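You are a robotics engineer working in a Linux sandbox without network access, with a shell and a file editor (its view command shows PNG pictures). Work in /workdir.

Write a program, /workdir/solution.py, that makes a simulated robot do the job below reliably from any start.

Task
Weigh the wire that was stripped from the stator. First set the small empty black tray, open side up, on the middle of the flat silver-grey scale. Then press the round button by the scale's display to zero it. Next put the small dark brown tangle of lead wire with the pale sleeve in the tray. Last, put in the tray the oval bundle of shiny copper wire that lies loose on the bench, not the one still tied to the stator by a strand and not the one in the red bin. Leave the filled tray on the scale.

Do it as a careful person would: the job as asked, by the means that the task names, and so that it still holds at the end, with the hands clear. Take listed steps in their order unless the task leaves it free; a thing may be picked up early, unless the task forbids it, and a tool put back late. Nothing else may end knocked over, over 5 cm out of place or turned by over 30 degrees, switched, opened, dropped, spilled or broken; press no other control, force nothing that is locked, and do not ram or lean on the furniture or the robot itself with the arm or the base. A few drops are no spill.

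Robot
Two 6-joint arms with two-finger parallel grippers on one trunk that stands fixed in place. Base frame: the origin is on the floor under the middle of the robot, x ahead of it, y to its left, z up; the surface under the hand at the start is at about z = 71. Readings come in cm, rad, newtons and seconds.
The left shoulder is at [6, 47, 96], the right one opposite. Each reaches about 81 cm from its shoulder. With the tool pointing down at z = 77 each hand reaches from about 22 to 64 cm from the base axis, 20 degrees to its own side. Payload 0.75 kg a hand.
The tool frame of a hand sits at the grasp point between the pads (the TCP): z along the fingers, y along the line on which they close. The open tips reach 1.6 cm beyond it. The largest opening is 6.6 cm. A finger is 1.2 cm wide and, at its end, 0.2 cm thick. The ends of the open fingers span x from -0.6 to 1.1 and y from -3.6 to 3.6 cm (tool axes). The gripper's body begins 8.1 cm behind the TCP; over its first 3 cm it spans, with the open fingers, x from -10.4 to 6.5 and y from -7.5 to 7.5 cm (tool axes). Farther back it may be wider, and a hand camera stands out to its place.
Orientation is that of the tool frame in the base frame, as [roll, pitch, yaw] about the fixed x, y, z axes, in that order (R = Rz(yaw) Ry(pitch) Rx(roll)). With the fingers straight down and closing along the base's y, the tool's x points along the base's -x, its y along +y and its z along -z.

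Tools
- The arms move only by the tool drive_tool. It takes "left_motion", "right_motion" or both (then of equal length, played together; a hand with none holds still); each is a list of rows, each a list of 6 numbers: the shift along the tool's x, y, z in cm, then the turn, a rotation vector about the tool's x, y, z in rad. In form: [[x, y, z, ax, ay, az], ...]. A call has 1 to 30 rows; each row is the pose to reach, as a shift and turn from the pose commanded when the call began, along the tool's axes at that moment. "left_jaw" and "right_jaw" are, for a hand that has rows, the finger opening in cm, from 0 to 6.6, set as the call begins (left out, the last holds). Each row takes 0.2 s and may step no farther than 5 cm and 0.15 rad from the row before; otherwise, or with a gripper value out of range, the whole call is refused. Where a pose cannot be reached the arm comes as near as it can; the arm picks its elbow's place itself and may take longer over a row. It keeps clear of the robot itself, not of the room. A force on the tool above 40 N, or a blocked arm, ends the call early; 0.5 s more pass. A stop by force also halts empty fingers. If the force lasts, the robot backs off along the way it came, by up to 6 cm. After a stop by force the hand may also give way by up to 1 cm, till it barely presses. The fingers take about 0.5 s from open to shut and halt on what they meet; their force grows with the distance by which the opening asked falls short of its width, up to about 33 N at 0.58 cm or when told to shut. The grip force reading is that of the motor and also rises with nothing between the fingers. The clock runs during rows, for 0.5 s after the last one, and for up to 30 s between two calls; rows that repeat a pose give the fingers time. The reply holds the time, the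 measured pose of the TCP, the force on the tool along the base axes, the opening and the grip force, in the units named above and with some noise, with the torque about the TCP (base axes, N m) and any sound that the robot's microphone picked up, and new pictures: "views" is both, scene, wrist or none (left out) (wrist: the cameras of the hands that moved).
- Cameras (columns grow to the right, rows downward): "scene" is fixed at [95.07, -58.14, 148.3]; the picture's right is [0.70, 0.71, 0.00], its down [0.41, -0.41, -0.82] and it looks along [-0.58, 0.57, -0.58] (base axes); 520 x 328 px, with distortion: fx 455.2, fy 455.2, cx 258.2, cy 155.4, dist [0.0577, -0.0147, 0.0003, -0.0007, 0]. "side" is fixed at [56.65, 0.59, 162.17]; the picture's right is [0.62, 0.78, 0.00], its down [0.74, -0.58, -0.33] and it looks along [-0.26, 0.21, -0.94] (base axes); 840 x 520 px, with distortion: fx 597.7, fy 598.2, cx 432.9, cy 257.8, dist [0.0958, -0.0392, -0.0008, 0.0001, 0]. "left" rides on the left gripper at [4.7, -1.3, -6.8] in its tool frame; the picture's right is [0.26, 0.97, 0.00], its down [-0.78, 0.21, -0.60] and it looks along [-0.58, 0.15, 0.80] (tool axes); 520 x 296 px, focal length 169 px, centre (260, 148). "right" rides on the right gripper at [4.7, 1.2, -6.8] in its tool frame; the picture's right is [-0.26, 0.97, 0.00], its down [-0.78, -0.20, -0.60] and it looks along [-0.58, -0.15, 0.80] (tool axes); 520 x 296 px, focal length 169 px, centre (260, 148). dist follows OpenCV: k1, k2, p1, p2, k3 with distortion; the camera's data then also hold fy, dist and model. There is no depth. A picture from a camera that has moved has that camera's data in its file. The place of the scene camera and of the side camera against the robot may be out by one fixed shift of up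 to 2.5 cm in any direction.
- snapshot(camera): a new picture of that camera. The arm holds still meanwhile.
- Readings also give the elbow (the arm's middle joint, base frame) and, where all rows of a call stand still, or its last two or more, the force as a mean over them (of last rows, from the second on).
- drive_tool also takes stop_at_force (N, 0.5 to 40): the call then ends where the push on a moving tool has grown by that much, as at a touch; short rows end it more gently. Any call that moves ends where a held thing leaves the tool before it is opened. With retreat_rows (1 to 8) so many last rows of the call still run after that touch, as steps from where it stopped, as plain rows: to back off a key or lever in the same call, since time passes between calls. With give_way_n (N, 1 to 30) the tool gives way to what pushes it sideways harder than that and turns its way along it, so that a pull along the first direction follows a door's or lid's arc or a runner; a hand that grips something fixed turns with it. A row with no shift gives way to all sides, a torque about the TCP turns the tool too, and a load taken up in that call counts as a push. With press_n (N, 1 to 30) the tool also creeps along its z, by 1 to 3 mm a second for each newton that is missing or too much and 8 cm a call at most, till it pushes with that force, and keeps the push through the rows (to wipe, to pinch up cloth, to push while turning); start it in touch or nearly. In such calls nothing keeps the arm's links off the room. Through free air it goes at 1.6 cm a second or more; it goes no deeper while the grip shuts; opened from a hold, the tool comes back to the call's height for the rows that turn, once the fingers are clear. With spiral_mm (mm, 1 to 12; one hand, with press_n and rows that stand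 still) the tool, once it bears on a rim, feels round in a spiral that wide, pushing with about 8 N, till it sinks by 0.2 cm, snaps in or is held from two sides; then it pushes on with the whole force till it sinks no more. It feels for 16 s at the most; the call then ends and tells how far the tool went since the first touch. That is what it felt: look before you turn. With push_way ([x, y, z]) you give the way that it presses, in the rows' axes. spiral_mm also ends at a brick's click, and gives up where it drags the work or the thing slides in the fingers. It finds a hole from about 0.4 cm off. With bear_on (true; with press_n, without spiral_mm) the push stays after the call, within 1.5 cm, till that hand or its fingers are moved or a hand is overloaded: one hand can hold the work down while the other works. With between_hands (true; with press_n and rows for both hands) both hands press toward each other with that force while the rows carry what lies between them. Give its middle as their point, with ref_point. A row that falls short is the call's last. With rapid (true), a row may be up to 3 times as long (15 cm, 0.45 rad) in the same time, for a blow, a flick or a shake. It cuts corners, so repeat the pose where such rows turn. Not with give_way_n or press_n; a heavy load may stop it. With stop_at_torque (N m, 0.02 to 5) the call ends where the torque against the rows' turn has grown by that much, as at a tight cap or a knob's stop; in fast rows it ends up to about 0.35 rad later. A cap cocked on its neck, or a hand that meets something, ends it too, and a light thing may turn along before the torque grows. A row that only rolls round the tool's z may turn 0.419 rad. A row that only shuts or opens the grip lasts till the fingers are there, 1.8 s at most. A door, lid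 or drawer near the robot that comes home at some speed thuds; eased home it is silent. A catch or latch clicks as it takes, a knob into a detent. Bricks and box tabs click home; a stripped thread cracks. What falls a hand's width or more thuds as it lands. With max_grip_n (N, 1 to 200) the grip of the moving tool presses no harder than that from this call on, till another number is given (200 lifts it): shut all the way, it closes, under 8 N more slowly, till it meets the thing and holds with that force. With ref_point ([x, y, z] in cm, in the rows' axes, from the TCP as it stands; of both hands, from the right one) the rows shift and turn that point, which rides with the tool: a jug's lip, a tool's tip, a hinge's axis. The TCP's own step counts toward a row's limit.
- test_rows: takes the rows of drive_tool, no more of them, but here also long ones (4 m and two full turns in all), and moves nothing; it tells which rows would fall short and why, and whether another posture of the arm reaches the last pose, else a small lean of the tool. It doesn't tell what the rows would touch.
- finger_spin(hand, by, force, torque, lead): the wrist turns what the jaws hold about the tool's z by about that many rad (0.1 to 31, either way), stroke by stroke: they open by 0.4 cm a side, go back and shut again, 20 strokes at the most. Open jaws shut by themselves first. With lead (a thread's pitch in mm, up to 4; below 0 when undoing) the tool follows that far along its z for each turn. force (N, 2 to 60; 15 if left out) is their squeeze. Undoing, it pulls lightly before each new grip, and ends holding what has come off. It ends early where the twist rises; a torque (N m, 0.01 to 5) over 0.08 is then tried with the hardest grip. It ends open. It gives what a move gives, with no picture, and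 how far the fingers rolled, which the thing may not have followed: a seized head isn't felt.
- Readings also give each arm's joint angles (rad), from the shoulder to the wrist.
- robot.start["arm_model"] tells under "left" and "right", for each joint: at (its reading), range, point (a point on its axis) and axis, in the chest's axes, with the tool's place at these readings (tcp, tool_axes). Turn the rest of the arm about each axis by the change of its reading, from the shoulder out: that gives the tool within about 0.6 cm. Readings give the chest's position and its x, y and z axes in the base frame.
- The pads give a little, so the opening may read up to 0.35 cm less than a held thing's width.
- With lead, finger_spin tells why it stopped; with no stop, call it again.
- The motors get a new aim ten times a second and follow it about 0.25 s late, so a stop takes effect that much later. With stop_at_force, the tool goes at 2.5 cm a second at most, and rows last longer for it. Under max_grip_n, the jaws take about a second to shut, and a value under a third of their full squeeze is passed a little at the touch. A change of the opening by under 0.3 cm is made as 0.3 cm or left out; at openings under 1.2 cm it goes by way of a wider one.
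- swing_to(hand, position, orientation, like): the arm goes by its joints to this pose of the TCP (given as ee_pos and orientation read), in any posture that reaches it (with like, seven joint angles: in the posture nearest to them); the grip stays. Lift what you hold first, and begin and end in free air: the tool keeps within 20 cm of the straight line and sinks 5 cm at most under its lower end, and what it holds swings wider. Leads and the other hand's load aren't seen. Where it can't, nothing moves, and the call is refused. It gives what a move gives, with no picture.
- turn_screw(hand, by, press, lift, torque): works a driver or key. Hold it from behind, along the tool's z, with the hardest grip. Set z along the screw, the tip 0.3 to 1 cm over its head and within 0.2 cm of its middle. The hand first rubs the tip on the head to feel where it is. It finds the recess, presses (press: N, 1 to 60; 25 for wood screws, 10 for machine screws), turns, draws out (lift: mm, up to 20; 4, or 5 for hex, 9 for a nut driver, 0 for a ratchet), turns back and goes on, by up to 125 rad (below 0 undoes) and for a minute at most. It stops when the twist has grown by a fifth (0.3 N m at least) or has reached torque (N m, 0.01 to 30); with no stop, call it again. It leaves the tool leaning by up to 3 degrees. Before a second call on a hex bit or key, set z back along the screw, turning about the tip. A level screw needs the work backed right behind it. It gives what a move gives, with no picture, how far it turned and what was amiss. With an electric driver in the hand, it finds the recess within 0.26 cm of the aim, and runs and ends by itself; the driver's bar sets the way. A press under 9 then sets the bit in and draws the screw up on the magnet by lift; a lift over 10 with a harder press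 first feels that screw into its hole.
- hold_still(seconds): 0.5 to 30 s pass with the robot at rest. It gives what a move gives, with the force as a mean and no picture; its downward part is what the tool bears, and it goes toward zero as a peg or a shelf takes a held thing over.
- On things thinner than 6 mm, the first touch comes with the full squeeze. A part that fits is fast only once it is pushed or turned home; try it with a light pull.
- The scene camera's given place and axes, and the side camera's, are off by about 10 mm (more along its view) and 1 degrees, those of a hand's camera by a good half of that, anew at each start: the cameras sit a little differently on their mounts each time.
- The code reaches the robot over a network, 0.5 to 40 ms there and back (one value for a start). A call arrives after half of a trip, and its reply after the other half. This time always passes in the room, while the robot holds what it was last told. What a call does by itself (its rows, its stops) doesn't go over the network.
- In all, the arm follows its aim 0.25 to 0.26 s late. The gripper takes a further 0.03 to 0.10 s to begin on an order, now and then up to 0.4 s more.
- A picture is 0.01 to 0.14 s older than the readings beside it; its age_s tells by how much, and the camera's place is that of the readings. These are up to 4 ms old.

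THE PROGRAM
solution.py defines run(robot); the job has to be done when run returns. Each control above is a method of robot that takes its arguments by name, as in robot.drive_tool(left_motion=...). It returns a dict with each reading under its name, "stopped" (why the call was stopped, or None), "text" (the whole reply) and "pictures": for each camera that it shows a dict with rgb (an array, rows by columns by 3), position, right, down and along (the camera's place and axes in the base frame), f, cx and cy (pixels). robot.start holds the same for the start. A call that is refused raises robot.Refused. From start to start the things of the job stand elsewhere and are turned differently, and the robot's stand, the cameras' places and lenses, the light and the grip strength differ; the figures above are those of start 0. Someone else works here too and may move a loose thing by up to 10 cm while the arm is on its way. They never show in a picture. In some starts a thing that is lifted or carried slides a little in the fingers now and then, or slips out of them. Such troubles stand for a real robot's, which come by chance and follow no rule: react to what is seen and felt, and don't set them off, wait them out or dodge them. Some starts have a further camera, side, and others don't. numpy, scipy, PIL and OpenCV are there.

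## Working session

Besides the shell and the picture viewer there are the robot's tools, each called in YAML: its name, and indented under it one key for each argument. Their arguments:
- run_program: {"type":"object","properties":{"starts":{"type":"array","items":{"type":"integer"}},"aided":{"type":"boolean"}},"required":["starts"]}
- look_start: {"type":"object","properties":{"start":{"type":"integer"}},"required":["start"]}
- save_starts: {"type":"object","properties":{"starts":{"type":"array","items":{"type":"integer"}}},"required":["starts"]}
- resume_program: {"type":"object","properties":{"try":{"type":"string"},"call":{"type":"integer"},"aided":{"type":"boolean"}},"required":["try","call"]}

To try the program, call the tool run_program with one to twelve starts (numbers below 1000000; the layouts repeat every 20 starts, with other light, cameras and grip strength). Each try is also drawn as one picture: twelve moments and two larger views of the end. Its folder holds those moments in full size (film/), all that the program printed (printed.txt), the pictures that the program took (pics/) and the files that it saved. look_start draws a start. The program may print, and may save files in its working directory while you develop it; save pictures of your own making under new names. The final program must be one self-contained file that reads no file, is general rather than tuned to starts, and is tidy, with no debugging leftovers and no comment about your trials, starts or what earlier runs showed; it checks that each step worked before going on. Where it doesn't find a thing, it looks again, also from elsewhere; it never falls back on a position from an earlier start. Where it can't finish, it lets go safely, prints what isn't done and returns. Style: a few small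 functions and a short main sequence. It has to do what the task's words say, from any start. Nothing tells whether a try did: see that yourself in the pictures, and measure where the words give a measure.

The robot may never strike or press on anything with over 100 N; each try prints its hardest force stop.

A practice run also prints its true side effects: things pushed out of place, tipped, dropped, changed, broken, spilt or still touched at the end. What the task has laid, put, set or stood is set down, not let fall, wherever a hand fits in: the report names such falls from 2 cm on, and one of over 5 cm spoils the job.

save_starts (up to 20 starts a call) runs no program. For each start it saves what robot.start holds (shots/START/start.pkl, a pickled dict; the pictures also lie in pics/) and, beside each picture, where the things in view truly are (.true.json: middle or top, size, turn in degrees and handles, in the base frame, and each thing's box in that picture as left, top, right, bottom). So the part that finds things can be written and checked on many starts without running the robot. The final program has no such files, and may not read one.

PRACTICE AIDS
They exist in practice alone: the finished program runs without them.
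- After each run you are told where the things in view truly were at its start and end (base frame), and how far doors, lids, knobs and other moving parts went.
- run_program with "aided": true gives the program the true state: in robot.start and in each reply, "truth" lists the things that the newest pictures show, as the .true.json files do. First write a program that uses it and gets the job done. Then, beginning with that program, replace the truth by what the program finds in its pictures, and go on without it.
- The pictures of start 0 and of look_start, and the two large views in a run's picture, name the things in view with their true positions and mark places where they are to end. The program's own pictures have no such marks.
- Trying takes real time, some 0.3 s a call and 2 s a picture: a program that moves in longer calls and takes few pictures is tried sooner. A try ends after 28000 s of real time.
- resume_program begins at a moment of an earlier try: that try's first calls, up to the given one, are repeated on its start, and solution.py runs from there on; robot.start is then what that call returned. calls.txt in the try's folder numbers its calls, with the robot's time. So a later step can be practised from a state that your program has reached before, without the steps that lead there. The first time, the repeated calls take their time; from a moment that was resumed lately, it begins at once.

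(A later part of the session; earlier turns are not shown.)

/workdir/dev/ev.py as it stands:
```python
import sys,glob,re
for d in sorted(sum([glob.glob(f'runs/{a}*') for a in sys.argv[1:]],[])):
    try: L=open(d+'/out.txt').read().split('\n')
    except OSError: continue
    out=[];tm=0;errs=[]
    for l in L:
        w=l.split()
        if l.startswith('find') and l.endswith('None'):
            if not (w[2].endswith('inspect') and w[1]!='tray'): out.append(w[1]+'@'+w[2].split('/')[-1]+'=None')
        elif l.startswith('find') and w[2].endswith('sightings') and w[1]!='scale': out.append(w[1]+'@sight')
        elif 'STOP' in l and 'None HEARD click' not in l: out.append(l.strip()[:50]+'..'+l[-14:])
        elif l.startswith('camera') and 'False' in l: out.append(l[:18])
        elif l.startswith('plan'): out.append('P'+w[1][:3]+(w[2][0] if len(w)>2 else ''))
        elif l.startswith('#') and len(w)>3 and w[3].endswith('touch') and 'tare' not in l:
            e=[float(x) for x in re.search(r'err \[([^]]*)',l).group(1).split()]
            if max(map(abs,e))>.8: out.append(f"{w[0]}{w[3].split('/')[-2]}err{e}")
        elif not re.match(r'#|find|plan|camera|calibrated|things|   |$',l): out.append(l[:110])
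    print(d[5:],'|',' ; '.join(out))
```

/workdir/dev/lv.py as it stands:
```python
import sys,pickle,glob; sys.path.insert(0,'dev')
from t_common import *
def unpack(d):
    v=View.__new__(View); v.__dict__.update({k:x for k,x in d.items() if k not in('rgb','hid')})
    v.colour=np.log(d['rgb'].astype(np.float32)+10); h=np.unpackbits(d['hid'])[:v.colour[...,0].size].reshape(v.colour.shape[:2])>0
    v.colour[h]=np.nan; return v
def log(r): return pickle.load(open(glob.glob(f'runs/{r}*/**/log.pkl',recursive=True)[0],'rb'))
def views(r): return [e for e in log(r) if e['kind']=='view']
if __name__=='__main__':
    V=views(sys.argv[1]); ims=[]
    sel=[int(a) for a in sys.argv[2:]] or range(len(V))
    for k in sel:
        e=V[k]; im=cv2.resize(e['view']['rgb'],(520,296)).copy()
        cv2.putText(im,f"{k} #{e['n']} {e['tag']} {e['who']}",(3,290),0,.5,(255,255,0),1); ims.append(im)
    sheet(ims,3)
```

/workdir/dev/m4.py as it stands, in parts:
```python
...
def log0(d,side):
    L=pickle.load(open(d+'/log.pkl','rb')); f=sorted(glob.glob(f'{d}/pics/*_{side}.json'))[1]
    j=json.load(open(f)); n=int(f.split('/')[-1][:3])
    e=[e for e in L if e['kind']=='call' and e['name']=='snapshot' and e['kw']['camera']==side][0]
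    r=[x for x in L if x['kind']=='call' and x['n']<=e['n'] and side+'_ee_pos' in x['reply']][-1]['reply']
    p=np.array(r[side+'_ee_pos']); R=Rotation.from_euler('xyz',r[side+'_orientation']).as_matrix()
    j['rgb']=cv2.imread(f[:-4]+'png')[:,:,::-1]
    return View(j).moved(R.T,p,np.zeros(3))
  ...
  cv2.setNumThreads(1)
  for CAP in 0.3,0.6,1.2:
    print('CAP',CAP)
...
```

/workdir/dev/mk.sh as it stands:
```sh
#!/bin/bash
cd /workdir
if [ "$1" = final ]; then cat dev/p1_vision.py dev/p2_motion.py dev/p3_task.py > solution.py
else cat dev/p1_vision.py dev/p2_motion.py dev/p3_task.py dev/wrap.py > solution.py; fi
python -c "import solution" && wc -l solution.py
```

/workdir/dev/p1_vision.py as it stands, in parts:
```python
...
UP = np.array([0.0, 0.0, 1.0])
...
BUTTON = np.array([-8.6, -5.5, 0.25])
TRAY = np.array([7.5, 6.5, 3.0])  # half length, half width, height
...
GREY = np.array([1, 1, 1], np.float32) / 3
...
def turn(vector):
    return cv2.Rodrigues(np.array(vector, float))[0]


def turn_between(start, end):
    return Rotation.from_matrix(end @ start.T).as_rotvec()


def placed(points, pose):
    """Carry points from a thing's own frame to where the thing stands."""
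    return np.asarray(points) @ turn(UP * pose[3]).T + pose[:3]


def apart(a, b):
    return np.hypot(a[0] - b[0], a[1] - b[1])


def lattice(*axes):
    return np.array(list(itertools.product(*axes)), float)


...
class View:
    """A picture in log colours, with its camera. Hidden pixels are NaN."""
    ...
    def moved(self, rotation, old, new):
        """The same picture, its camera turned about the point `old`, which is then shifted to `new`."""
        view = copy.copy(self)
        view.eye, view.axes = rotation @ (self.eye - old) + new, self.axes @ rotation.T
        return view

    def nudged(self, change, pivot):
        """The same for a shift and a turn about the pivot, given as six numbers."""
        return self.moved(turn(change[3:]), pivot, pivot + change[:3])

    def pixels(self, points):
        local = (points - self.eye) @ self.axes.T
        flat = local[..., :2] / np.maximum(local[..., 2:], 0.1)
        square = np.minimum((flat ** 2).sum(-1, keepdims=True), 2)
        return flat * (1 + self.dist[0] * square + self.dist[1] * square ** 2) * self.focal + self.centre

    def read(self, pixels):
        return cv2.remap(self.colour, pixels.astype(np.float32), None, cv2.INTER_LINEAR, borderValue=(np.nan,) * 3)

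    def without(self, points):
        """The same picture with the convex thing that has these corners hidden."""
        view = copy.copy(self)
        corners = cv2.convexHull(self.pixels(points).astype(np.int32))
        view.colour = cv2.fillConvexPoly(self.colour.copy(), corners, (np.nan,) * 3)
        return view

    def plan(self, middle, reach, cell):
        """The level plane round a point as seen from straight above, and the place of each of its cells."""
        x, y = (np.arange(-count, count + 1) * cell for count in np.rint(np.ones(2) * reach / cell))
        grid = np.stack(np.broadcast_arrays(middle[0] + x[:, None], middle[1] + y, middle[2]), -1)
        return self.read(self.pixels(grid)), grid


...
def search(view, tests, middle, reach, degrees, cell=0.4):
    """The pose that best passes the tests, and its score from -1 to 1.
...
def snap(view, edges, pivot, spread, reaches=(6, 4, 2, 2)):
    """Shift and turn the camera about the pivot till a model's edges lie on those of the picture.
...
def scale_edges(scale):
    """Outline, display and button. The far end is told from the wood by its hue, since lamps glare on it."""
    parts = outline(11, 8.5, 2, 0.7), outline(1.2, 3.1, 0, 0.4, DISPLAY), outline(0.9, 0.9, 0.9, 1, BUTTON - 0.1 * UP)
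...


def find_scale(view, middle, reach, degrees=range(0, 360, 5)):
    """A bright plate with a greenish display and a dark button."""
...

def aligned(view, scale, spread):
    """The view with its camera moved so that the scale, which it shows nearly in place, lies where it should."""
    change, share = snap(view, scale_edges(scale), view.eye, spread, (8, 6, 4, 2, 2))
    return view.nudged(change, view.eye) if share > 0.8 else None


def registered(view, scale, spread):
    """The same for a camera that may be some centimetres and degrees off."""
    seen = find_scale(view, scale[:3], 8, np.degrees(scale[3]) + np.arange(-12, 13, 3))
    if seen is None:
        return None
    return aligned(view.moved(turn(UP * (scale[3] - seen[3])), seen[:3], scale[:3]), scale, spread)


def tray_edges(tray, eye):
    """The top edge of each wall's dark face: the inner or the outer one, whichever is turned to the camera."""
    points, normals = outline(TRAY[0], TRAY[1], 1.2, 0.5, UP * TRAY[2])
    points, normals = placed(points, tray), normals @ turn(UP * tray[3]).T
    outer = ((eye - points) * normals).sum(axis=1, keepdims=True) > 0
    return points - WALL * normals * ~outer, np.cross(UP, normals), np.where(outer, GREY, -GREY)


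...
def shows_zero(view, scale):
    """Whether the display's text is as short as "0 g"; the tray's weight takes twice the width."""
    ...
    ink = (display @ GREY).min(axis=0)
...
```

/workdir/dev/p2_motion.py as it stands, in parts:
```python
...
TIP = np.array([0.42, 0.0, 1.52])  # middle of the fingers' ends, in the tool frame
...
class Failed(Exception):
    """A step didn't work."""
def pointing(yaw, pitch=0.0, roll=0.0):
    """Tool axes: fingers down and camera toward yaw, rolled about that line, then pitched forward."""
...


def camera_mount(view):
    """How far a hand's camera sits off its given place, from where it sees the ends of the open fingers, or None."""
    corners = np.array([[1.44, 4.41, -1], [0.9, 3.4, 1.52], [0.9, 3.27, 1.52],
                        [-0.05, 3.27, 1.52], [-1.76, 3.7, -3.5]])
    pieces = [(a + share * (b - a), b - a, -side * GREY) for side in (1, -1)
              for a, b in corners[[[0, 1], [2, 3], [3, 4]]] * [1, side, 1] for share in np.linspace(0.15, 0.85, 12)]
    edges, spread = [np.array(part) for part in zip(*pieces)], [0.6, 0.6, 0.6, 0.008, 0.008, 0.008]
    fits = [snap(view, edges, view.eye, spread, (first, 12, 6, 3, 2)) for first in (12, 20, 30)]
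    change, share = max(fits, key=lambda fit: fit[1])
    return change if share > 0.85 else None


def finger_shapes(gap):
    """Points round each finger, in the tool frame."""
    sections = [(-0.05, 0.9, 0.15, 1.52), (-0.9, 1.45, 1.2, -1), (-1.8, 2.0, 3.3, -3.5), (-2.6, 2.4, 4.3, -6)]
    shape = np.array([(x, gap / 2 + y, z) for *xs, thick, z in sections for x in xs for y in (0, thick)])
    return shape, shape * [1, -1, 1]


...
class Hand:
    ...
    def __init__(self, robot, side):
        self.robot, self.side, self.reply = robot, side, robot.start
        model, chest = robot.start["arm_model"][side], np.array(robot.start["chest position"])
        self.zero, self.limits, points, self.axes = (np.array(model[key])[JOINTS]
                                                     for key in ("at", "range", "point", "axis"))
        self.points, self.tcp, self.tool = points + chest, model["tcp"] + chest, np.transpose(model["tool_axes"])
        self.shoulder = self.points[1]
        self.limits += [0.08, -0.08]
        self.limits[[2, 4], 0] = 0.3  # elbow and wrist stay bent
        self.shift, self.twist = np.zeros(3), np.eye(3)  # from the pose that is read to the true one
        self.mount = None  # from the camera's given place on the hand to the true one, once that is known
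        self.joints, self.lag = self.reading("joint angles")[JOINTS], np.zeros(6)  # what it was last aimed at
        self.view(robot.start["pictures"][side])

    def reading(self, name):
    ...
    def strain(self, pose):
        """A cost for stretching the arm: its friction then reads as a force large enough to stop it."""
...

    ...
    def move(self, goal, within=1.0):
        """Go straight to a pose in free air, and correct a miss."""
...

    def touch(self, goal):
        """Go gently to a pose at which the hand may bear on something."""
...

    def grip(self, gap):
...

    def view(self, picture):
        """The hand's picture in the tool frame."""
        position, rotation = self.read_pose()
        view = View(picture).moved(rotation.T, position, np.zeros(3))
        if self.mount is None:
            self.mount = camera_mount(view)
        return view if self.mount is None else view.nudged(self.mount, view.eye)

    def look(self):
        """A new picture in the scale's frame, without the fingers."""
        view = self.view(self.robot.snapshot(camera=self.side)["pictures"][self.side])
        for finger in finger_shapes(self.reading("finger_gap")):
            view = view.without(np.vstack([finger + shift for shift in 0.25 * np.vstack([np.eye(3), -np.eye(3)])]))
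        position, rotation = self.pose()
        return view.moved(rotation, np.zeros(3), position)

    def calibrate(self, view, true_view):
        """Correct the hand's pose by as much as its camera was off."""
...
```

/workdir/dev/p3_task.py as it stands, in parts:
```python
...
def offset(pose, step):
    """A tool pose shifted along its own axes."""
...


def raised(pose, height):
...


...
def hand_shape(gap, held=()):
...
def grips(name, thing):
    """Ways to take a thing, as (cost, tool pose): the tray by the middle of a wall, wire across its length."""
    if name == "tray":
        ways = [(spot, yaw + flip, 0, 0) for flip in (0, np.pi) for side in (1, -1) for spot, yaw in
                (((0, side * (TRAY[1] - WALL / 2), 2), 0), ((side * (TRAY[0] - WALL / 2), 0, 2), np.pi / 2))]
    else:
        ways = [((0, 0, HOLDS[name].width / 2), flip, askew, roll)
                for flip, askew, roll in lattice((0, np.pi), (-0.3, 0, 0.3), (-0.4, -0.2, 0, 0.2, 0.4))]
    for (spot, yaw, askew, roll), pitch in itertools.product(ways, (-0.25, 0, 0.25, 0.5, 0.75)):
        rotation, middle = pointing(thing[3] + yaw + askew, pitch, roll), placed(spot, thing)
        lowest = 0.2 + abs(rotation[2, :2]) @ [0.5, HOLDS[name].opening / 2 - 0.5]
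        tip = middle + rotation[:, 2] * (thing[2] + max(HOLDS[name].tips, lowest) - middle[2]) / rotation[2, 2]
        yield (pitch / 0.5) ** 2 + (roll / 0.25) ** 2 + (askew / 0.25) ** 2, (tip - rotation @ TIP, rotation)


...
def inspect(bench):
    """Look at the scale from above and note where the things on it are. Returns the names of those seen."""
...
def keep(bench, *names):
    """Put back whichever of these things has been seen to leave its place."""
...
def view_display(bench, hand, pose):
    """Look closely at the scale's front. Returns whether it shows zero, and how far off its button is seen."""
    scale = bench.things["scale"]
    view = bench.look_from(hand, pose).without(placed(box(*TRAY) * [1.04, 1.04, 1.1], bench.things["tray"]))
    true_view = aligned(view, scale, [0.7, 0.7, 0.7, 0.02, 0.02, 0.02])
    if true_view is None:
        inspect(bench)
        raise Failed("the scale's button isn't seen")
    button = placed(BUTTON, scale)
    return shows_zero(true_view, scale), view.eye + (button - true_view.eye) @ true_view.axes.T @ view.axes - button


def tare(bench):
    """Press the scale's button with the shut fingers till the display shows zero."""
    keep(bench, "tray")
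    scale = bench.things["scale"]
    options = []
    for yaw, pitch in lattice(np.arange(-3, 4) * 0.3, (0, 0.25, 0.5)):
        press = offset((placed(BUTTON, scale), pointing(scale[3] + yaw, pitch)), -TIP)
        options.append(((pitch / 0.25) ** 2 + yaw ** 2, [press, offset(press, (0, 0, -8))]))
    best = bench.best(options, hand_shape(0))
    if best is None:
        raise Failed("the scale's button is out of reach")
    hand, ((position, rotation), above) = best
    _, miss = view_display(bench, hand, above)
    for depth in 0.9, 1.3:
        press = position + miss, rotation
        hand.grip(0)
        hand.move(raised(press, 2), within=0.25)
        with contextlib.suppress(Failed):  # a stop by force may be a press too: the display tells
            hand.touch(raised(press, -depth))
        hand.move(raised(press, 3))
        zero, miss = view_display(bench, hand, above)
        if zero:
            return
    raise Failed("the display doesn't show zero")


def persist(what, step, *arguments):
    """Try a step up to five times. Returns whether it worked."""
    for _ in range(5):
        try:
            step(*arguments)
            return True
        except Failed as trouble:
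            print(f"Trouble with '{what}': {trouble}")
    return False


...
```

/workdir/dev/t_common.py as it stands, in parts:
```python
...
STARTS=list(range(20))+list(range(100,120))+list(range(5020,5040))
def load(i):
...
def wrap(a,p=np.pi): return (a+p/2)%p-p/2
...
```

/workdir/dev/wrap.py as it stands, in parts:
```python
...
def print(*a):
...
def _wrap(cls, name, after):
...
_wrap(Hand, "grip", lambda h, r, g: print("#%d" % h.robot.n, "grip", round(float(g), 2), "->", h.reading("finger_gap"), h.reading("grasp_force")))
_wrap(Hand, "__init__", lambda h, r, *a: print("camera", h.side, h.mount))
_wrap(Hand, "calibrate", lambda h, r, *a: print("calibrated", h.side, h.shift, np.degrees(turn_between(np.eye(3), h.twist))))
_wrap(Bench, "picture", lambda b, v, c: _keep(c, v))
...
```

```bash
cd /workdir; sed -i "s/_{side}.json'))\[1\]/_{side}.json'))[-1]/; s/e\['kw'\]\['camera'\]==side\]\[0\]/e['kw']['camera']==side][-1]/; s/for CAP in 0.3,0.6,1.2/for CAP in 0.3,0.8/" dev/m4.py; export OMP_NUM_THREADS=1; time python dev/m4.py
```

```text
CAP 0.3
1 left [-0.17 -0.08 -0.02] [ 9.  1. -2.] 0.92
4 right [-1.07 -0.9   0.98] [-3. -0. 11.] 0.92
9 left [ 0.62 -0.67 -1.63] [ -3.   9. -24.] 0.85
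11 left [-1.42  0.26  1.  ] [-12.   5.  10.] 0.85
11 right [-0.82 -0.54  0.38] [ -5.  -2. -20.] 0.85
013_start562 left [-0.16 -0.37 -0.56] dev [0.01 0.   1.39 0.   0.02] share [1.   0.99 0.88 1.   1.  ]
014_start649 left [ 0.15  0.15 -0.47] dev [0.03 0.01 0.3  0.   0.01] share [0.97 1.   0.97 1.   1.  ]
014_start691 right [-0.    0.28 -0.3 ] dev [0.22 0.01 0.   0.02 0.02] share [0.88 0.99 0.9  1.   1.  ]
014_start712 right [0.41 0.12 0.01] dev [0.04 0.59 0.03 0.   0.03] share [1.   0.86 1.   1.   1.  ]
014_start733 left [-0.3   0.14  0.55] dev [0.01 0.06 0.03 0.02 0.01] share [1.   0.83 0.97 0.94 1.  ]
014_start755 left [-0.15  0.14  0.67] dev [0.01 0.04 1.27 0.01 0.02] share [0.93 0.99 0.82 0.97 1.  ]
015_start1000 left [-0.   -0.35 -0.5 ] dev [0.02 0.43 0.03 0.01 0.  ] share [1.   0.86 1.   1.   1.  ]
016_start1015 left [-0.05 -0.55 -0.07] dev [1.43 0.03 0.59 0.01 0.01] share [0.85 0.93 0.89 0.94 0.97]
016_start1018 left [ 0.24 -0.13 -0.24] dev [0.   0.38 0.02 0.02 0.02] share [0.99 0.85 1.   1.   1.  ]
CAP 0.8
4 right [-1.07 -0.88  0.98] [-2.  0. 12.] 0.92
9 left [ 0.48 -0.31 -1.21] [ 1. 13. -4.] 0.85
11 left [-1.42  0.26  1.  ] [-12.   5.  10.] 0.85
11 right [-0.82 -0.54  0.38] [ -5.  -2. -20.] 0.85
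1015 left [-0.59 -1.01  1.4 ] [ -6.   4. -34.] 0.83
014_start649 left [ 0.15  0.15 -0.47] dev [0.03 0.01 0.32 0.   0.01] share [0.99 1.   0.9  1.   1.  ]
014_start691 right [-0.    0.28 -0.29] dev [0.23 0.01 0.   0.02 0.01] share [0.88 0.99 0.92 1.   1.  ]
014_start712 left [-0.09  0.35 -0.56] dev [0.04 1.25 0.03 0.01 0.  ] share [1.   0.89 0.99 1.   1.  ]
014_start712 right [0.41 0.12 0.01] dev [0.04 0.59 0.04 0.   0.03] share [1.   0.86 1.   1.   1.  ]
014_start733 left [-0.31  0.14  0.56] dev [0.01 1.23 0.03 0.02 0.01] share [1.   0.82 0.97 0.94 1.  ]
014_start755 left [-0.16  0.14  0.66] dev [0.01 0.03 1.29 0.01 0.02] share [0.93 0.99 0.83 0.97 1.  ]
015_start1000 left [-0.01 -0.35 -0.5 ] dev [0.02 0.32 0.02 0.01 0.  ] share [1.   0.83 1.   1.   1.  ]
015_start1006 left [-0.33  0.16 -0.16] dev [0.01 0.03 1.23 0.   0.02] share [0.97 0.9  0.9  0.99 1.  ]
016_start1015 left [-0.68 -0.96  1.35] dev [0.02 1.44 0.01 1.42 0.01] share [0.85 0.93 0.83 0.94 0.83]
016_start1015 right [-0.45  0.17  1.07] dev [0.57 0.05 0.02 0.01 0.01] share [0.85 0.92 0.97 0.99 1.  ]
016_start1018 left [ 0.24 -0.13 -0.23] dev [0.01 0.38 0.03 0.02 0.02] share [0.99 0.85 1.   1.   1.  ]
real	2m55.974s
user	4m5.762s
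sys	0m23.032s
```

```bash
cd /workdir; cat > dev/m5.py <<'E'
import sys; sys.path.insert(0,'dev')
from lv import *
from multiprocessing import Pool
src=open('dev/p3_task.py').read()
def box(half_x, half_y, height, middle=(0, 0, 0)):
    return lattice((-half_x, half_x), (-half_y, half_y), (0, height)) + middle
SP=[0.7, 0.7, 0.7, 0.02, 0.02, 0.02]
def al(view,scale,firsts):
    fits=[snap(view, scale_edges(scale), view.eye, SP, r) for r in firsts]
    change,share=max(fits,key=lambda f:f[1])
    return (view.nudged(change, view.eye) if share > 0.8 else None),share
M={'old':[(8,6,4,2,2)],'multi':[(f,8,6,4,2,2) for f in(8,16,28)],'multi2':[(f,f//2,6,4,2,2) for f in(8,16,32)]}
def job(d):
    rng=np.random.default_rng(0); out=[]
    for e in [e for e in pickle.load(open(d+'/log.pkl','rb')) if e['kind']=='view' and 'view_display' in e['who'] and 'inspect' not in e['who']][:2]:
        v=unpack(e['view']).without(placed(box(*TRAY) * [1.04, 1.04, 1.1], e['things']['tray'])); sc=e['things']['scale']
        def btn(tv,s): return v.eye + (placed(BUTTON,s) - tv.eye) @ tv.axes.T @ v.axes
        ref,sh=al(v,sc,M['multi2'])
        if ref is None: out.append((d,'noref',sh)); continue
        b0=btn(ref,sc)
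        for r in 0,0.6,1.2,2.0:
            a=rng.uniform(0,6.28); s2=sc+[r*np.cos(a),r*np.sin(a),0,rng.normal()*0.03*r]
            for m in list(M)+['reg']:
                tv=registered(v,s2,SP) if m=='reg' else al(v,s2,M[m])[0]
                out.append((d,r,m,None if tv is None else np.linalg.norm(btn(tv,s2)-b0),None if tv is None else shows_zero(tv,s2)==shows_zero(ref,sc)))
    return out
if __name__=='__main__':
    cv2.setNumThreads(1)
    R=sum(Pool(2).map(job,sorted(glob.glob('runs/01[4-6]_*'))),[])
    print([r for r in R if r[1]=='noref'])
    for r in 0,0.6,1.2,2.0:
        for m in list(M)+['reg']:
            E=[x for x in R if x[1]==r and x[2]==m]; ok=np.array([x[3] for x in E if x[3] is not None])
            print(r,m,len(E),'none',len(E)-len(ok),'bad>.2',(ok>.2).sum(),'max',ok.max().round(2) if len(ok) else None,'zero wrong',sum(x[4]==False for x in E))
E
export OMP_NUM_THREADS=1; time python dev/m5.py
```

```text
[]
0 old 72 none 1 bad>.2 0 max 0.04 zero wrong 0
0 multi 72 none 0 bad>.2 0 max 0.02 zero wrong 0
0 multi2 72 none 0 bad>.2 0 max 0.0 zero wrong 0
0 reg 72 none 0 bad>.2 0 max 0.03 zero wrong 0
0.6 old 72 none 9 bad>.2 0 max 0.03 zero wrong 0
0.6 multi 72 none 1 bad>.2 0 max 0.03 zero wrong 0
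0.6 multi2 72 none 0 bad>.2 0 max 0.03 zero wrong 0
0.6 reg 72 none 0 bad>.2 0 max 0.02 zero wrong 0
1.2 old 72 none 56 bad>.2 0 max 0.08 zero wrong 0
1.2 multi 72 none 5 bad>.2 0 max 0.03 zero wrong 0
1.2 multi2 72 none 4 bad>.2 0 max 0.03 zero wrong 0
1.2 reg 72 none 1 bad>.2 0 max 0.02 zero wrong 0
2.0 old 72 none 71 bad>.2 0 max 0.03 zero wrong 0
2.0 multi 72 none 31 bad>.2 0 max 0.03 zero wrong 0
2.0 multi2 72 none 26 bad>.2 0 max 0.03 zero wrong 0
2.0 reg 72 none 0 bad>.2 0 max 0.03 zero wrong 0
real	0m54.556s
user	1m38.073s
sys	0m0.247s
```

```bash
cd /workdir; for d in runs/01[56]_*; do echo "$d $(grep -B1 'tare/touch' $d/out.txt | head -2 | sed 's/persist.tare.touch//; s/gap.*//' | tr '\n' ' ' | cut -c1-200)"; done; python - <<'E'
import pickle
L=pickle.load(open('runs/016_start1012/log.pkl','rb'))
for e in L:
    if e['kind']=='call' and e['reply'].get('heard'): print(e['n'],repr(e['reply']['heard']), list(e['reply']))
print([ (e['n'],'heard' in e['reply']) for e in L if e['kind']=='call'][:6])
E
```

```text
runs/015_start1000    #51 STOP None HEARD click #51 t93 l  5 to [32.2  10.39 73.67] err [-0.09  0.07  0.83] deg [0.1 0.4 0.1] F [-17.6  24.3  20.9]  
runs/015_start1001    #39 STOP None HEARD click #39 t78 l  5 to [39.3  -1.07 73.67] err [-0.1   0.03  0.74] deg [ 0.2  0.2 -0.3] F [ 2.7 -2.6 20.4]  
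runs/015_start1002    #47 STOP None HEARD click #47 t87 l  5 to [33.48 -3.65 73.67] err [0.08 0.05 0.91] deg [ 0.2 -0.3 -0.1] F [-7.1 14.7 16.4]  
runs/015_start1003    #66 STOP None HEARD click #66 t114 l  5 to [38.55  1.06 73.67] err [ 0.41 -0.45  2.  ] deg [-0.9 -0.8 -0.3] F [-13.9  19.1  26.5]  
runs/015_start1004    #52 STOP None HEARD click #52 t108 l  5 to [36.55 -3.96 73.67] err [-0.02 -0.18  0.66] deg [-0.2  0.  -0.1] F [-14.7  22.8  12.3]  
runs/015_start1005    #40 STOP None HEARD click #40 t78 l  5 to [37.25  0.76 73.67] err [ 0.16 -0.2   0.76] deg [-0.2 -0.5 -0.3] F [-16.7  23.2  14.3]  
runs/015_start1006    #39 STOP None HEARD click #39 t72 l  5 to [31.9   7.76 73.67] err [0.1  0.   0.68] deg [-0.3 -0.3  0.2] F [-4.2  5.7 16. ]  
runs/015_start1007    #40 STOP None HEARD click #40 t74 l  5 to [34.16 -0.54 73.67] err [ 0.15 -0.18  0.89] deg [-0.5 -0.2 -0.1] F [-10.8  22.    7.5]  
runs/015_start1008    #37 STOP None HEARD click #37 t72 l  5 to [30.35  0.37 73.67] err [ 0.03 -0.01  0.76] deg [-0.2 -0.3  0. ] F [ 0.1  1.  16.5]  
runs/015_start1009    #62 STOP None HEARD click #62 t126 l  5 to [36.25  1.66 73.67] err [ 0.04 -0.11  0.83] deg [-0.1  0.1 -0.2] F [-2.7  5.7 16.7]  
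runs/015_start1010    #39 STOP None HEARD click #39 t69 r  5 to [32.85 -8.58 73.67] err [-0.1  -0.06  0.86] deg [-0.3  0.4  0.2] F [-10.4 -15.1  20.2]  
runs/015_start1011    #54 STOP None HEARD click #54 t109 l  5 to [32.6   1.18 73.67] err [ 0.07 -0.09  0.8 ] deg [-0.4 -0.2  0. ] F [-4.   8.1 14.9]  
runs/016_start1003 
runs/016_start1008 
runs/016_start1012    #41 STOP None HEARD click #41 t84 r  5 to [35.57 -1.12 74.  ] err [-0.03  0.06  0.83] deg [-0.  -0.1  0.3] F [ -9.8 -14.3  15.7]  
runs/016_start1013    #40 STOP None HEARD click #40 t74 r  5 to [29.96 -2.64 73.79] err [0.11 0.18 0.9 ] deg [ 0.3 -0.  -0. ] F [ -8.6 -14.7  13.8]  
runs/016_start1014    #40 STOP None HEARD click #40 t74 l  5 to [32.15  2.18 73.94] err [-0.12 -0.    0.75] deg [ 0.3  0.4 -0.4] F [-13.3  23.9  14.3]  
runs/016_start1015    #42 STOP None HEARD click #42 t80 l  5 to [40.06  2.2  73.97] err [0.02 0.08 0.69] deg [0.2 0.  0.2] F [-2.4  5.7 16. ]  
runs/016_start1016    #41 STOP None HEARD click #41 t75 r  5 to [32.75 -3.77 73.82] err [0.16 0.24 0.83] deg [ 0.3 -0.  -0.2] F [ -8.7 -15.9  15.2]  
runs/016_start1017    #41 STOP None HEARD click #41 t74 r  5 to [33.71 -1.37 73.92] err [-0.04  0.12  0.86] deg [ 0.3  0.4 -0.5] F [-14.2 -23.1  18.9]  
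runs/016_start1018    #40 STOP None HEARD click #40 t74 r  5 to [35.19 -3.46 73.99] err [0.03 0.28 0.86] deg [ 0.4 -0.2  0. ] F [ -9.2 -14.4  16. ]  
runs/016_start1019    #39 STOP None HEARD click #39 t78 l  5 to [31.07 -4.12 73.96] err [-0.02 -0.25  0.66] deg [-0.2 -0.2  0. ] F [-12.   19.7  13.3]  
runs/016_start1022    #55 STOP None HEARD click #55 t108 l  5 to [32.03 -3.09 74.02] err [0.18 0.02 0.78] deg [-0.2 -0.1 -0.1] F [-14.4  26.4  13.6]  
runs/016_start1030    #41 STOP None HEARD click #41 t71 r  5 to [32.9  -9.7  73.84] err [ 0.05 -0.13  0.8 ] deg [-0.1  0.1  0.1] F [-16.6 -24.1  21.1]  
41 'click' ['stopped', 'text', 'time_s', 'left_ee_pos', 'left_orientation', 'left_force', 'left_torque', 'left_finger_gap', 'left_grasp_force', 'left_joint angles', 'left_elbow', 'right_ee_pos', 'right_orientation', 'right_force', 'right_torque', 'right_finger_gap', 'right_grasp_force', 'right_joint angles', 'right_elbow', "right joints allow a turn about the tool's z of", 'chest position', 'chest axes', 'heard']
[(1, False), (2, False), (3, False), (4, False), (5, False), (6, False)]
```

```bash
cd /workdir; cp dev/p1_vision.py dev/old_p1.txt; cp dev/p2_motion.py dev/old_p2.txt; cp dev/p3_task.py dev/old_p3.txt
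python - <<'E'
def sub(f,a,b):
    s=open(f).read(); assert s.count(a)==1,(f,a,s.count(a)); open(f,'w').write(s.replace(a,b))
p1,p2,p3='dev/p1_vision.py','dev/p2_motion.py','dev/p3_task.py'
s=open(p1).read(); a=s.index('def aligned('); b=s.index('def tray_edges(')
open(p1,'w').write(s[:a]+'''def registered(view, scale, spread):
    """The view with its camera moved so that the scale lies where it should, or None if that isn't seen nearby."""
    seen = find_scale(view, scale[:3], 8, np.degrees(scale[3]) + np.arange(-12, 13, 3))
    if seen is None:
        return None
    view = view.moved(turn(UP * (scale[3] - seen[3])), seen[:3], scale[:3])
    change, share = snap(view, scale_edges(scale), view.eye, spread, (8, 6, 4, 2, 2))
    return view.nudged(change, view.eye) if share > 0.8 else None


'''+s[b:])
s=open(p2).read(); a=s.index('def camera_mount('); b=s.index('def finger_shapes(')
open(p2,'w').write(s[:a]+'''def camera_mount(views):
    """How far a hand's camera sits off its given place, from where it sees the ends of the open fingers, or None."""
    view = copy.copy(views[0])
    view.colour = np.mean([each.colour for each in views], axis=0)  # the ground blurs, the fingers stay
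    corners = np.array([[1.44, 4.41, -1], [0.9, 3.4, 1.52], [0.9, 3.27, 1.52],
                        [-0.05, 3.27, 1.52], [-1.76, 3.7, -3.5]])
    pieces = [(a + share * (b - a), b - a, -side * GREY) for side in (1, -1)
              for a, b in corners[[[0, 1], [2, 3], [3, 4]]] * [1, side, 1] for share in np.linspace(0.15, 0.85, 12)]
    points, tangents, mixes = edges = [np.array(part) for part in zip(*pieces)]
    across = np.cross(points - view.eye, tangents)
    across *= 0.15 / np.linalg.norm(across, axis=1, keepdims=True)
    shifts = lattice(*[np.arange(-2, 2.1, 0.2)] * 3, [0], [0], [0])
    high, low = (view.read(view.pixels(points + side * across - shifts[:, None, :3])) for side in (-1, 1))
    shift = shifts[np.nansum(np.clip(((high - low) * mixes).sum(axis=2), -0.3, 0.3), axis=1).argmax()]
    view = view.nudged(shift, view.eye)
    change, share = snap(view, edges, view.eye, [0.6, 0.6, 0.6, 0.008, 0.008, 0.008], (6, 3, 2))
    return shift + change if share > 0.9 else None


'''+s[b:])
sub(p2,'''        self.view(robot.start["pictures"][side])
''','''        self.first_views = [self.view(robot.start["pictures"][side])]
''')
sub(p2,'''        view = View(picture).moved(rotation.T, position, np.zeros(3))
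        if self.mount is None:
            self.mount = camera_mount(view)
        return view if self.mount is None else view.nudged(self.mount, view.eye)
''','''        return View(picture).moved(rotation.T, position, np.zeros(3))
''')
sub(p2,'''["pictures"][self.side])
        for finger''','''["pictures"][self.side])
        if self.mount is None or len(self.first_views) < 3:
            self.first_views.append(view)
            self.mount = camera_mount(self.first_views)
        if self.mount is not None:
            view = view.nudged(self.mount, view.eye)
        for finger''')
sub(p3,'(-0.25, 0, 0.25, 0.5, 0.75)','(-0.25, 0, 0.25, 0.5)')
sub(p3,'''    true_view = aligned(view, scale, [0.7, 0.7, 0.7, 0.02, 0.02, 0.02])
    if true_view is None:
        inspect(bench)
        raise Failed("the scale's button isn't seen")
''','''    true_view = registered(view, scale, [0.7, 0.7, 0.7, 0.02, 0.02, 0.02])
    if true_view is None or apart(true_view.eye, view.eye) > 3.5:
        inspect(bench)
        raise Failed("the scale's button isn't seen at its place")
''')
s=open(p3).read(); a=s.index('def tare('); b=s.index('def persist(')
open(p3,'w').write(s[:a]+'''def press(hand, pose):
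    """Push the shut fingers down a little at a time till a click is heard, and rise again."""
    hand.grip(0)
    hand.move(raised(pose, 2), within=0.25)
    with contextlib.suppress(Failed):  # a stop by force may be a press too: the display tells
        for depth in 0, 0.3, 0.6, 0.9, 1.2:
            hand.touch(raised(pose, -depth))
            if hand.reply.get("heard"):
                break
    hand.move(raised(pose, 3))


def tare(bench):
    """Press the scale's button, and see that the display shows zero."""
    keep(bench, "tray")
    scale = bench.things["scale"]
    options = []
    for yaw, pitch in lattice(np.arange(-3, 4) * 0.3, (0, 0.25, 0.5)):
        pose = offset((placed(BUTTON, scale), pointing(scale[3] + yaw, pitch)), -TIP)
        options.append(((pitch / 0.25) ** 2 + yaw ** 2, [pose, offset(pose, (0, 0, -8))]))
    best = bench.best(options, hand_shape(0))
    if best is None:
        raise Failed("the scale's button is out of reach")
    hand, ((position, rotation), above) = best
    _, miss = view_display(bench, hand, above)
    press(hand, (position + miss, rotation))
    zero, _ = view_display(bench, hand, above)
    if not zero:
        raise Failed("the display doesn't show zero")


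'''+s[b:])
sub('dev/wrap.py','''_wrap(Hand, "__init__", lambda h, r, *a: print("camera", h.side, h.mount))
_wrap(Hand, "calibrate", lambda h, r, *a: print("calibrated", h.side, h.shift, np.degrees(turn_between(np.eye(3), h.twist))))''','''_wrap(Hand, "calibrate", lambda h, r, *a: print("calibrated", h.side, h.shift, np.degrees(turn_between(np.eye(3), h.twist)), "mount", h.mount, len(h.first_views)))''')
E
dev/mk.sh; cat dev/dry2.py | head -50; grep -h "^plan" runs/01[56]*/out.txt | python -c "
import sys,re,collections,numpy as np
C=collections.Counter()
for l in sys.stdin:
    m=re.search(r' z \[([^]]*)',l)
    if m: C[l.split()[1],round(float(np.arccos(-float(m.group(1).split()[2]))),1)]+=1
print(sorted(C.items()))"
```

```text
1008 solution.py
import sys; sys.path.insert(0,'dev')
from t_common import load,STARTS,time
import numpy as np
exec(''.join(open(f'dev/{p}.py').read() for p in('p1_vision','p2_motion','p3_task')))
class Rb:
    def __init__(s,st): s.start=st
i=int(sys.argv[1]); s,T=load(i); b=Bench(Rb(s)); b.things.update(T); print(T)
for h in b.hands:
  for c,pick in grips('tray',T['tray']):
    q,ok=h.solve(pick); q2,ok2=h.solve(offset(pick,HOVER['tray']))
    pl=[h.solve(along_with(pick,T['tray'],sp)) for _,sp in spots('tray',b.things)]
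    if any(p[1] for p in pl): print(h.side,round(c,2),pick[0],pick[1][:,2],q,ok,q2,ok2,[p[1] for p in pl])
[(('bundle', 0.0), 5), (('bundle', 0.2), 5), (('bundle', 0.3), 6), (('bundle', 0.4), 1), (('bundle', 0.5), 28), (('bundle', 0.6), 1), (('tangle', 0.2), 23), (('tangle', 0.3), 3), (('tray', 0.0), 15), (('tray', 0.2), 14), (('tray', 0.5), 10), (('tray', 0.8), 3)]
```

```bash
cd /workdir; cat > dev/n1.py <<'E'
import sys; sys.path.insert(0,'dev')
from t_common import load,STARTS,time
import numpy as np
from multiprocessing import Pool
src=''.join(open(f'dev/{p}.py').read() for p in('p1_vision','p2_motion','p3_task'))
A={};B={}
exec(src,A); exec(src.replace('(-0.25, 0, 0.25, 0.5)):\n        rotation, middle','(-0.25, 0, 0.25, 0.5, 0.75)):\n        rotation, middle'),B)
class Rb:
    def __init__(s,st): s.start=st
def job(i):
    s,T=load(i); out=[]; rng=np.random.default_rng(i)
    for k in range(3):
      for name in 'tray','tangle','bundle':
        TT={n:p.copy() for n,p in T.items()}
        if name!='tray': TT['tray']=np.array([*A['placed'](A['PAN'],T['scale']),T['scale'][3]+np.pi/2])
        if k:
            a=rng.uniform(0,6.28); TT[name][:2]+=10*np.array([np.cos(a),np.sin(a)])
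            if A['within'](TT[name][:3],T['scale'],np.array([11,8.5])+(7 if name=='tray' else 3)) or A['apart'](TT[name],T['stator'])<13: continue
        r=[]
        for M in A,B:
            b=M['Bench'](Rb(s)); b.things.update(TT); p=b.plan(name,TT[name])
            r.append(None if p is None else (p[0].side[0],round(float(np.arccos(-p[1][1][2,2])),2),round(p[0].strain(p[1]),1),round(p[0].strain(p[2]),1)))
        if r[0]!=r[1] or r[0] is None: out.append((i,k,name,TT[name][:2].round(1),r))
    return out
if __name__=='__main__':
    for o in Pool(2).imap(job,range(20)):
        for x in o: print(x)
E
export OMP_NUM_THREADS=1; time python dev/n1.py
```

```text
(11, 1, 'bundle', array([36.7, 20.3]), [('l', 0.63, 0, 0), ('l', 0.75, 0, 0)])
real	0m50.466s
user	1m36.820s
sys	0m0.618s
```

```bash
cd /workdir; python - <<'E'
import glob,re,numpy as np,collections
D=collections.defaultdict(list)
for d in sorted(glob.glob('runs/016_*')):
    name=None;k=0
    for l in open(d+'/out.txt'):
        if l.startswith('plan') and 'pick' in l: name=l.split()[1];k=0
        if 'take/touch' in l or 'set_down/touch' in l:
            e=float(re.search(r'err \[([^]]*)',l).group(1).split()[2]); F=float(re.search(r'F \[([^]]*)',l).group(1).split()[2])
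            D[name,k].append((e,F)); k+=1
        if 'grip 0.0' in l and name and k==2: D[name,'gap'].append((float(l.split()[4]),0))
for k in sorted(D,key=str):
    a=np.array(D[k]); print(k,a[:,0],np.round(a[:,1]).astype(int))
E
```

```text
('bundle', 'gap') [5.45 5.17 5.49 5.   4.93 4.91 4.94 4.93 4.85 5.07 5.15] [0 0 0 0 0 0 0 0 0 0 0]
('bundle', 0) [ 0.62  0.57  0.18  0.42  0.02  0.1   0.4  -0.    0.04  0.47  0.56] [10  4  8  5  6  4  6  5  5  7 12]
('bundle', 1) [-0.21  0.09 -0.22  0.07 -0.3  -0.36 -0.18 -0.29 -0.4   0.18 -0.23] [-10  -9  -6 -10  -8  -9  -9  -8  -9  -9  -8]
('bundle', 2) [ 0.09  0.84  0.11  0.08  0.13 -0.06  0.18  1.47  0.18  0.73  0.09] [ 6  3  5  6  7  4  4 14  4  4  5]
('tangle', 'gap') [2.11 2.14 2.1  2.11 2.09 2.11 2.16 2.11 2.11 2.07 2.15] [0 0 0 0 0 0 0 0 0 0 0]
('tangle', 0) [0.3  0.29 0.1  0.15 0.17 0.2  0.34 0.13 0.35 0.3  0.11] [15  8  8  5 10  7 13  8 14 15 10]
('tangle', 1) [-0.07 -0.07 -0.27 -0.21 -0.26 -0.09 -0.26 -0.22  0.04 -0.29 -0.22] [-11 -10 -11 -10 -10  -8 -10  -8 -12  -8 -11]
('tangle', 2) [0.61 0.64 0.8  0.61 0.52 0.45 0.07 0.67 0.66 0.69 0.86] [5 5 6 5 3 5 5 5 6 6 4]
('tray', 'gap') [0.   0.33 0.33 0.34 0.36 0.34 0.34 0.33 0.34 0.35 0.34 0.33 0.   0.34
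 0.35] [0 0 0 0 0 0 0 0 0 0 0 0 0 0 0]
('tray', 0) [ 0.74  0.8   0.88  0.16  0.57  0.03  0.14 -0.02 -0.03  0.07  0.11  0.04
  0.1   0.02 -0.01] [18 19 14  6 11  5  7  7  6 12  9  6  6  6  6]
('tray', 1) [ 0.14  0.1  -0.26  0.06  0.11 -0.2  -0.01 -0.05 -0.06 -0.26  0.12 -0.21
 -0.07 -0.23 -0.03] [-14 -13  -5 -10  -9 -10 -10 -10  -9 -12 -11 -10 -11 -11 -11]
('tray', 2) [0.74 0.87 0.19 0.12 0.08 0.68 1.1  0.29 1.08 0.38 0.3  0.58 0.4 ] [6 3 2 4 4 3 4 5 4 4 5 8 3]
```

```bash
cd /workdir; python dev/ev.py 016; grep -l "grip 0.0 -> 0.0 " runs/016*/out.txt >/dev/null; for d in runs/016*; do grep -H "missed" $d/out.txt; done
```

```text
016_start1003 | Ptrar ; Trouble with 'set the tray on the scale': the grip missed the tray ; Ptrar ; Ptrar ; Trouble with 'set the tray on the scale': the tray isn't seen at its place ; Ptral ; #53takeerr[0.34, -0.15, 0.88] ; #59set_downerr[0.22, -0.28, 0.87] ; #69 STOP stopped in row 5 (left hand): the force o..ne HEARD click ; Trouble with 'zero the scale': the scale's button isn't seen ; Trouble with 'zero the scale': the scale's button isn't seen ; Trouble with 'zero the scale': the scale's button isn't seen ; Trouble with 'zero the scale': the scale's button isn't seen ; Trouble with 'zero the scale': the scale's button isn't seen ; Not done: zero the scale; put the tangle in the tray; put the bundle in the tray; leave the filled tray on the
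016_start1008 | Ptrar ; #40 STOP stopped in row 6 (left hand): the force o..ne HEARD click ; Ptanl ; Pbunl ; Done.
016_start1012 | Ptrar ; Ptanl ; Pbunl ; #77set_downerr[0.11, -0.14, 0.84] ; Done.
016_start1013 | Ptrar ; Ptanl ; Pbunl ; Done.
016_start1014 | tangle@survey=None ; Ptrar ; Ptanl ; Pbunl ; Done.
016_start1015 | Ptrar ; #31set_downerr[0.17, 0.35, 1.1] ; Ptanl ; Pbunl ; Done.
016_start1016 | Ptrar ; Ptanl ; Ptanl ; Ptanl ; tangle@close_look=None ; Pbunl ; Done.
016_start1017 | Ptrar ; #31set_downerr[0.23, 0.35, 1.08] ; Ptanl ; Pbunl ; Done.
016_start1018 | Ptrar ; Ptanl ; Pbunl ; #72set_downerr[0.28, -0.43, 1.47] ; Done.
016_start1019 | Ptrar ; Ptanl ; Pbunl ; Done.
016_start1022 | Ptrar ; Trouble with 'set the tray on the scale': the grip missed the tray ; Ptrar ; Ptrar ; Ptanl ; Pbunl ; Done.
016_start1030 | Ptrar ; Ptanl ; #58set_downerr[0.13, -0.35, 0.86] ; Pbunl ; bundle@close_look=None ; Done.
runs/016_start1003/out.txt:Trouble with 'set the tray on the scale': the grip missed the tray
runs/016_start1022/out.txt:Trouble with 'set the tray on the scale': the grip missed the tray
```

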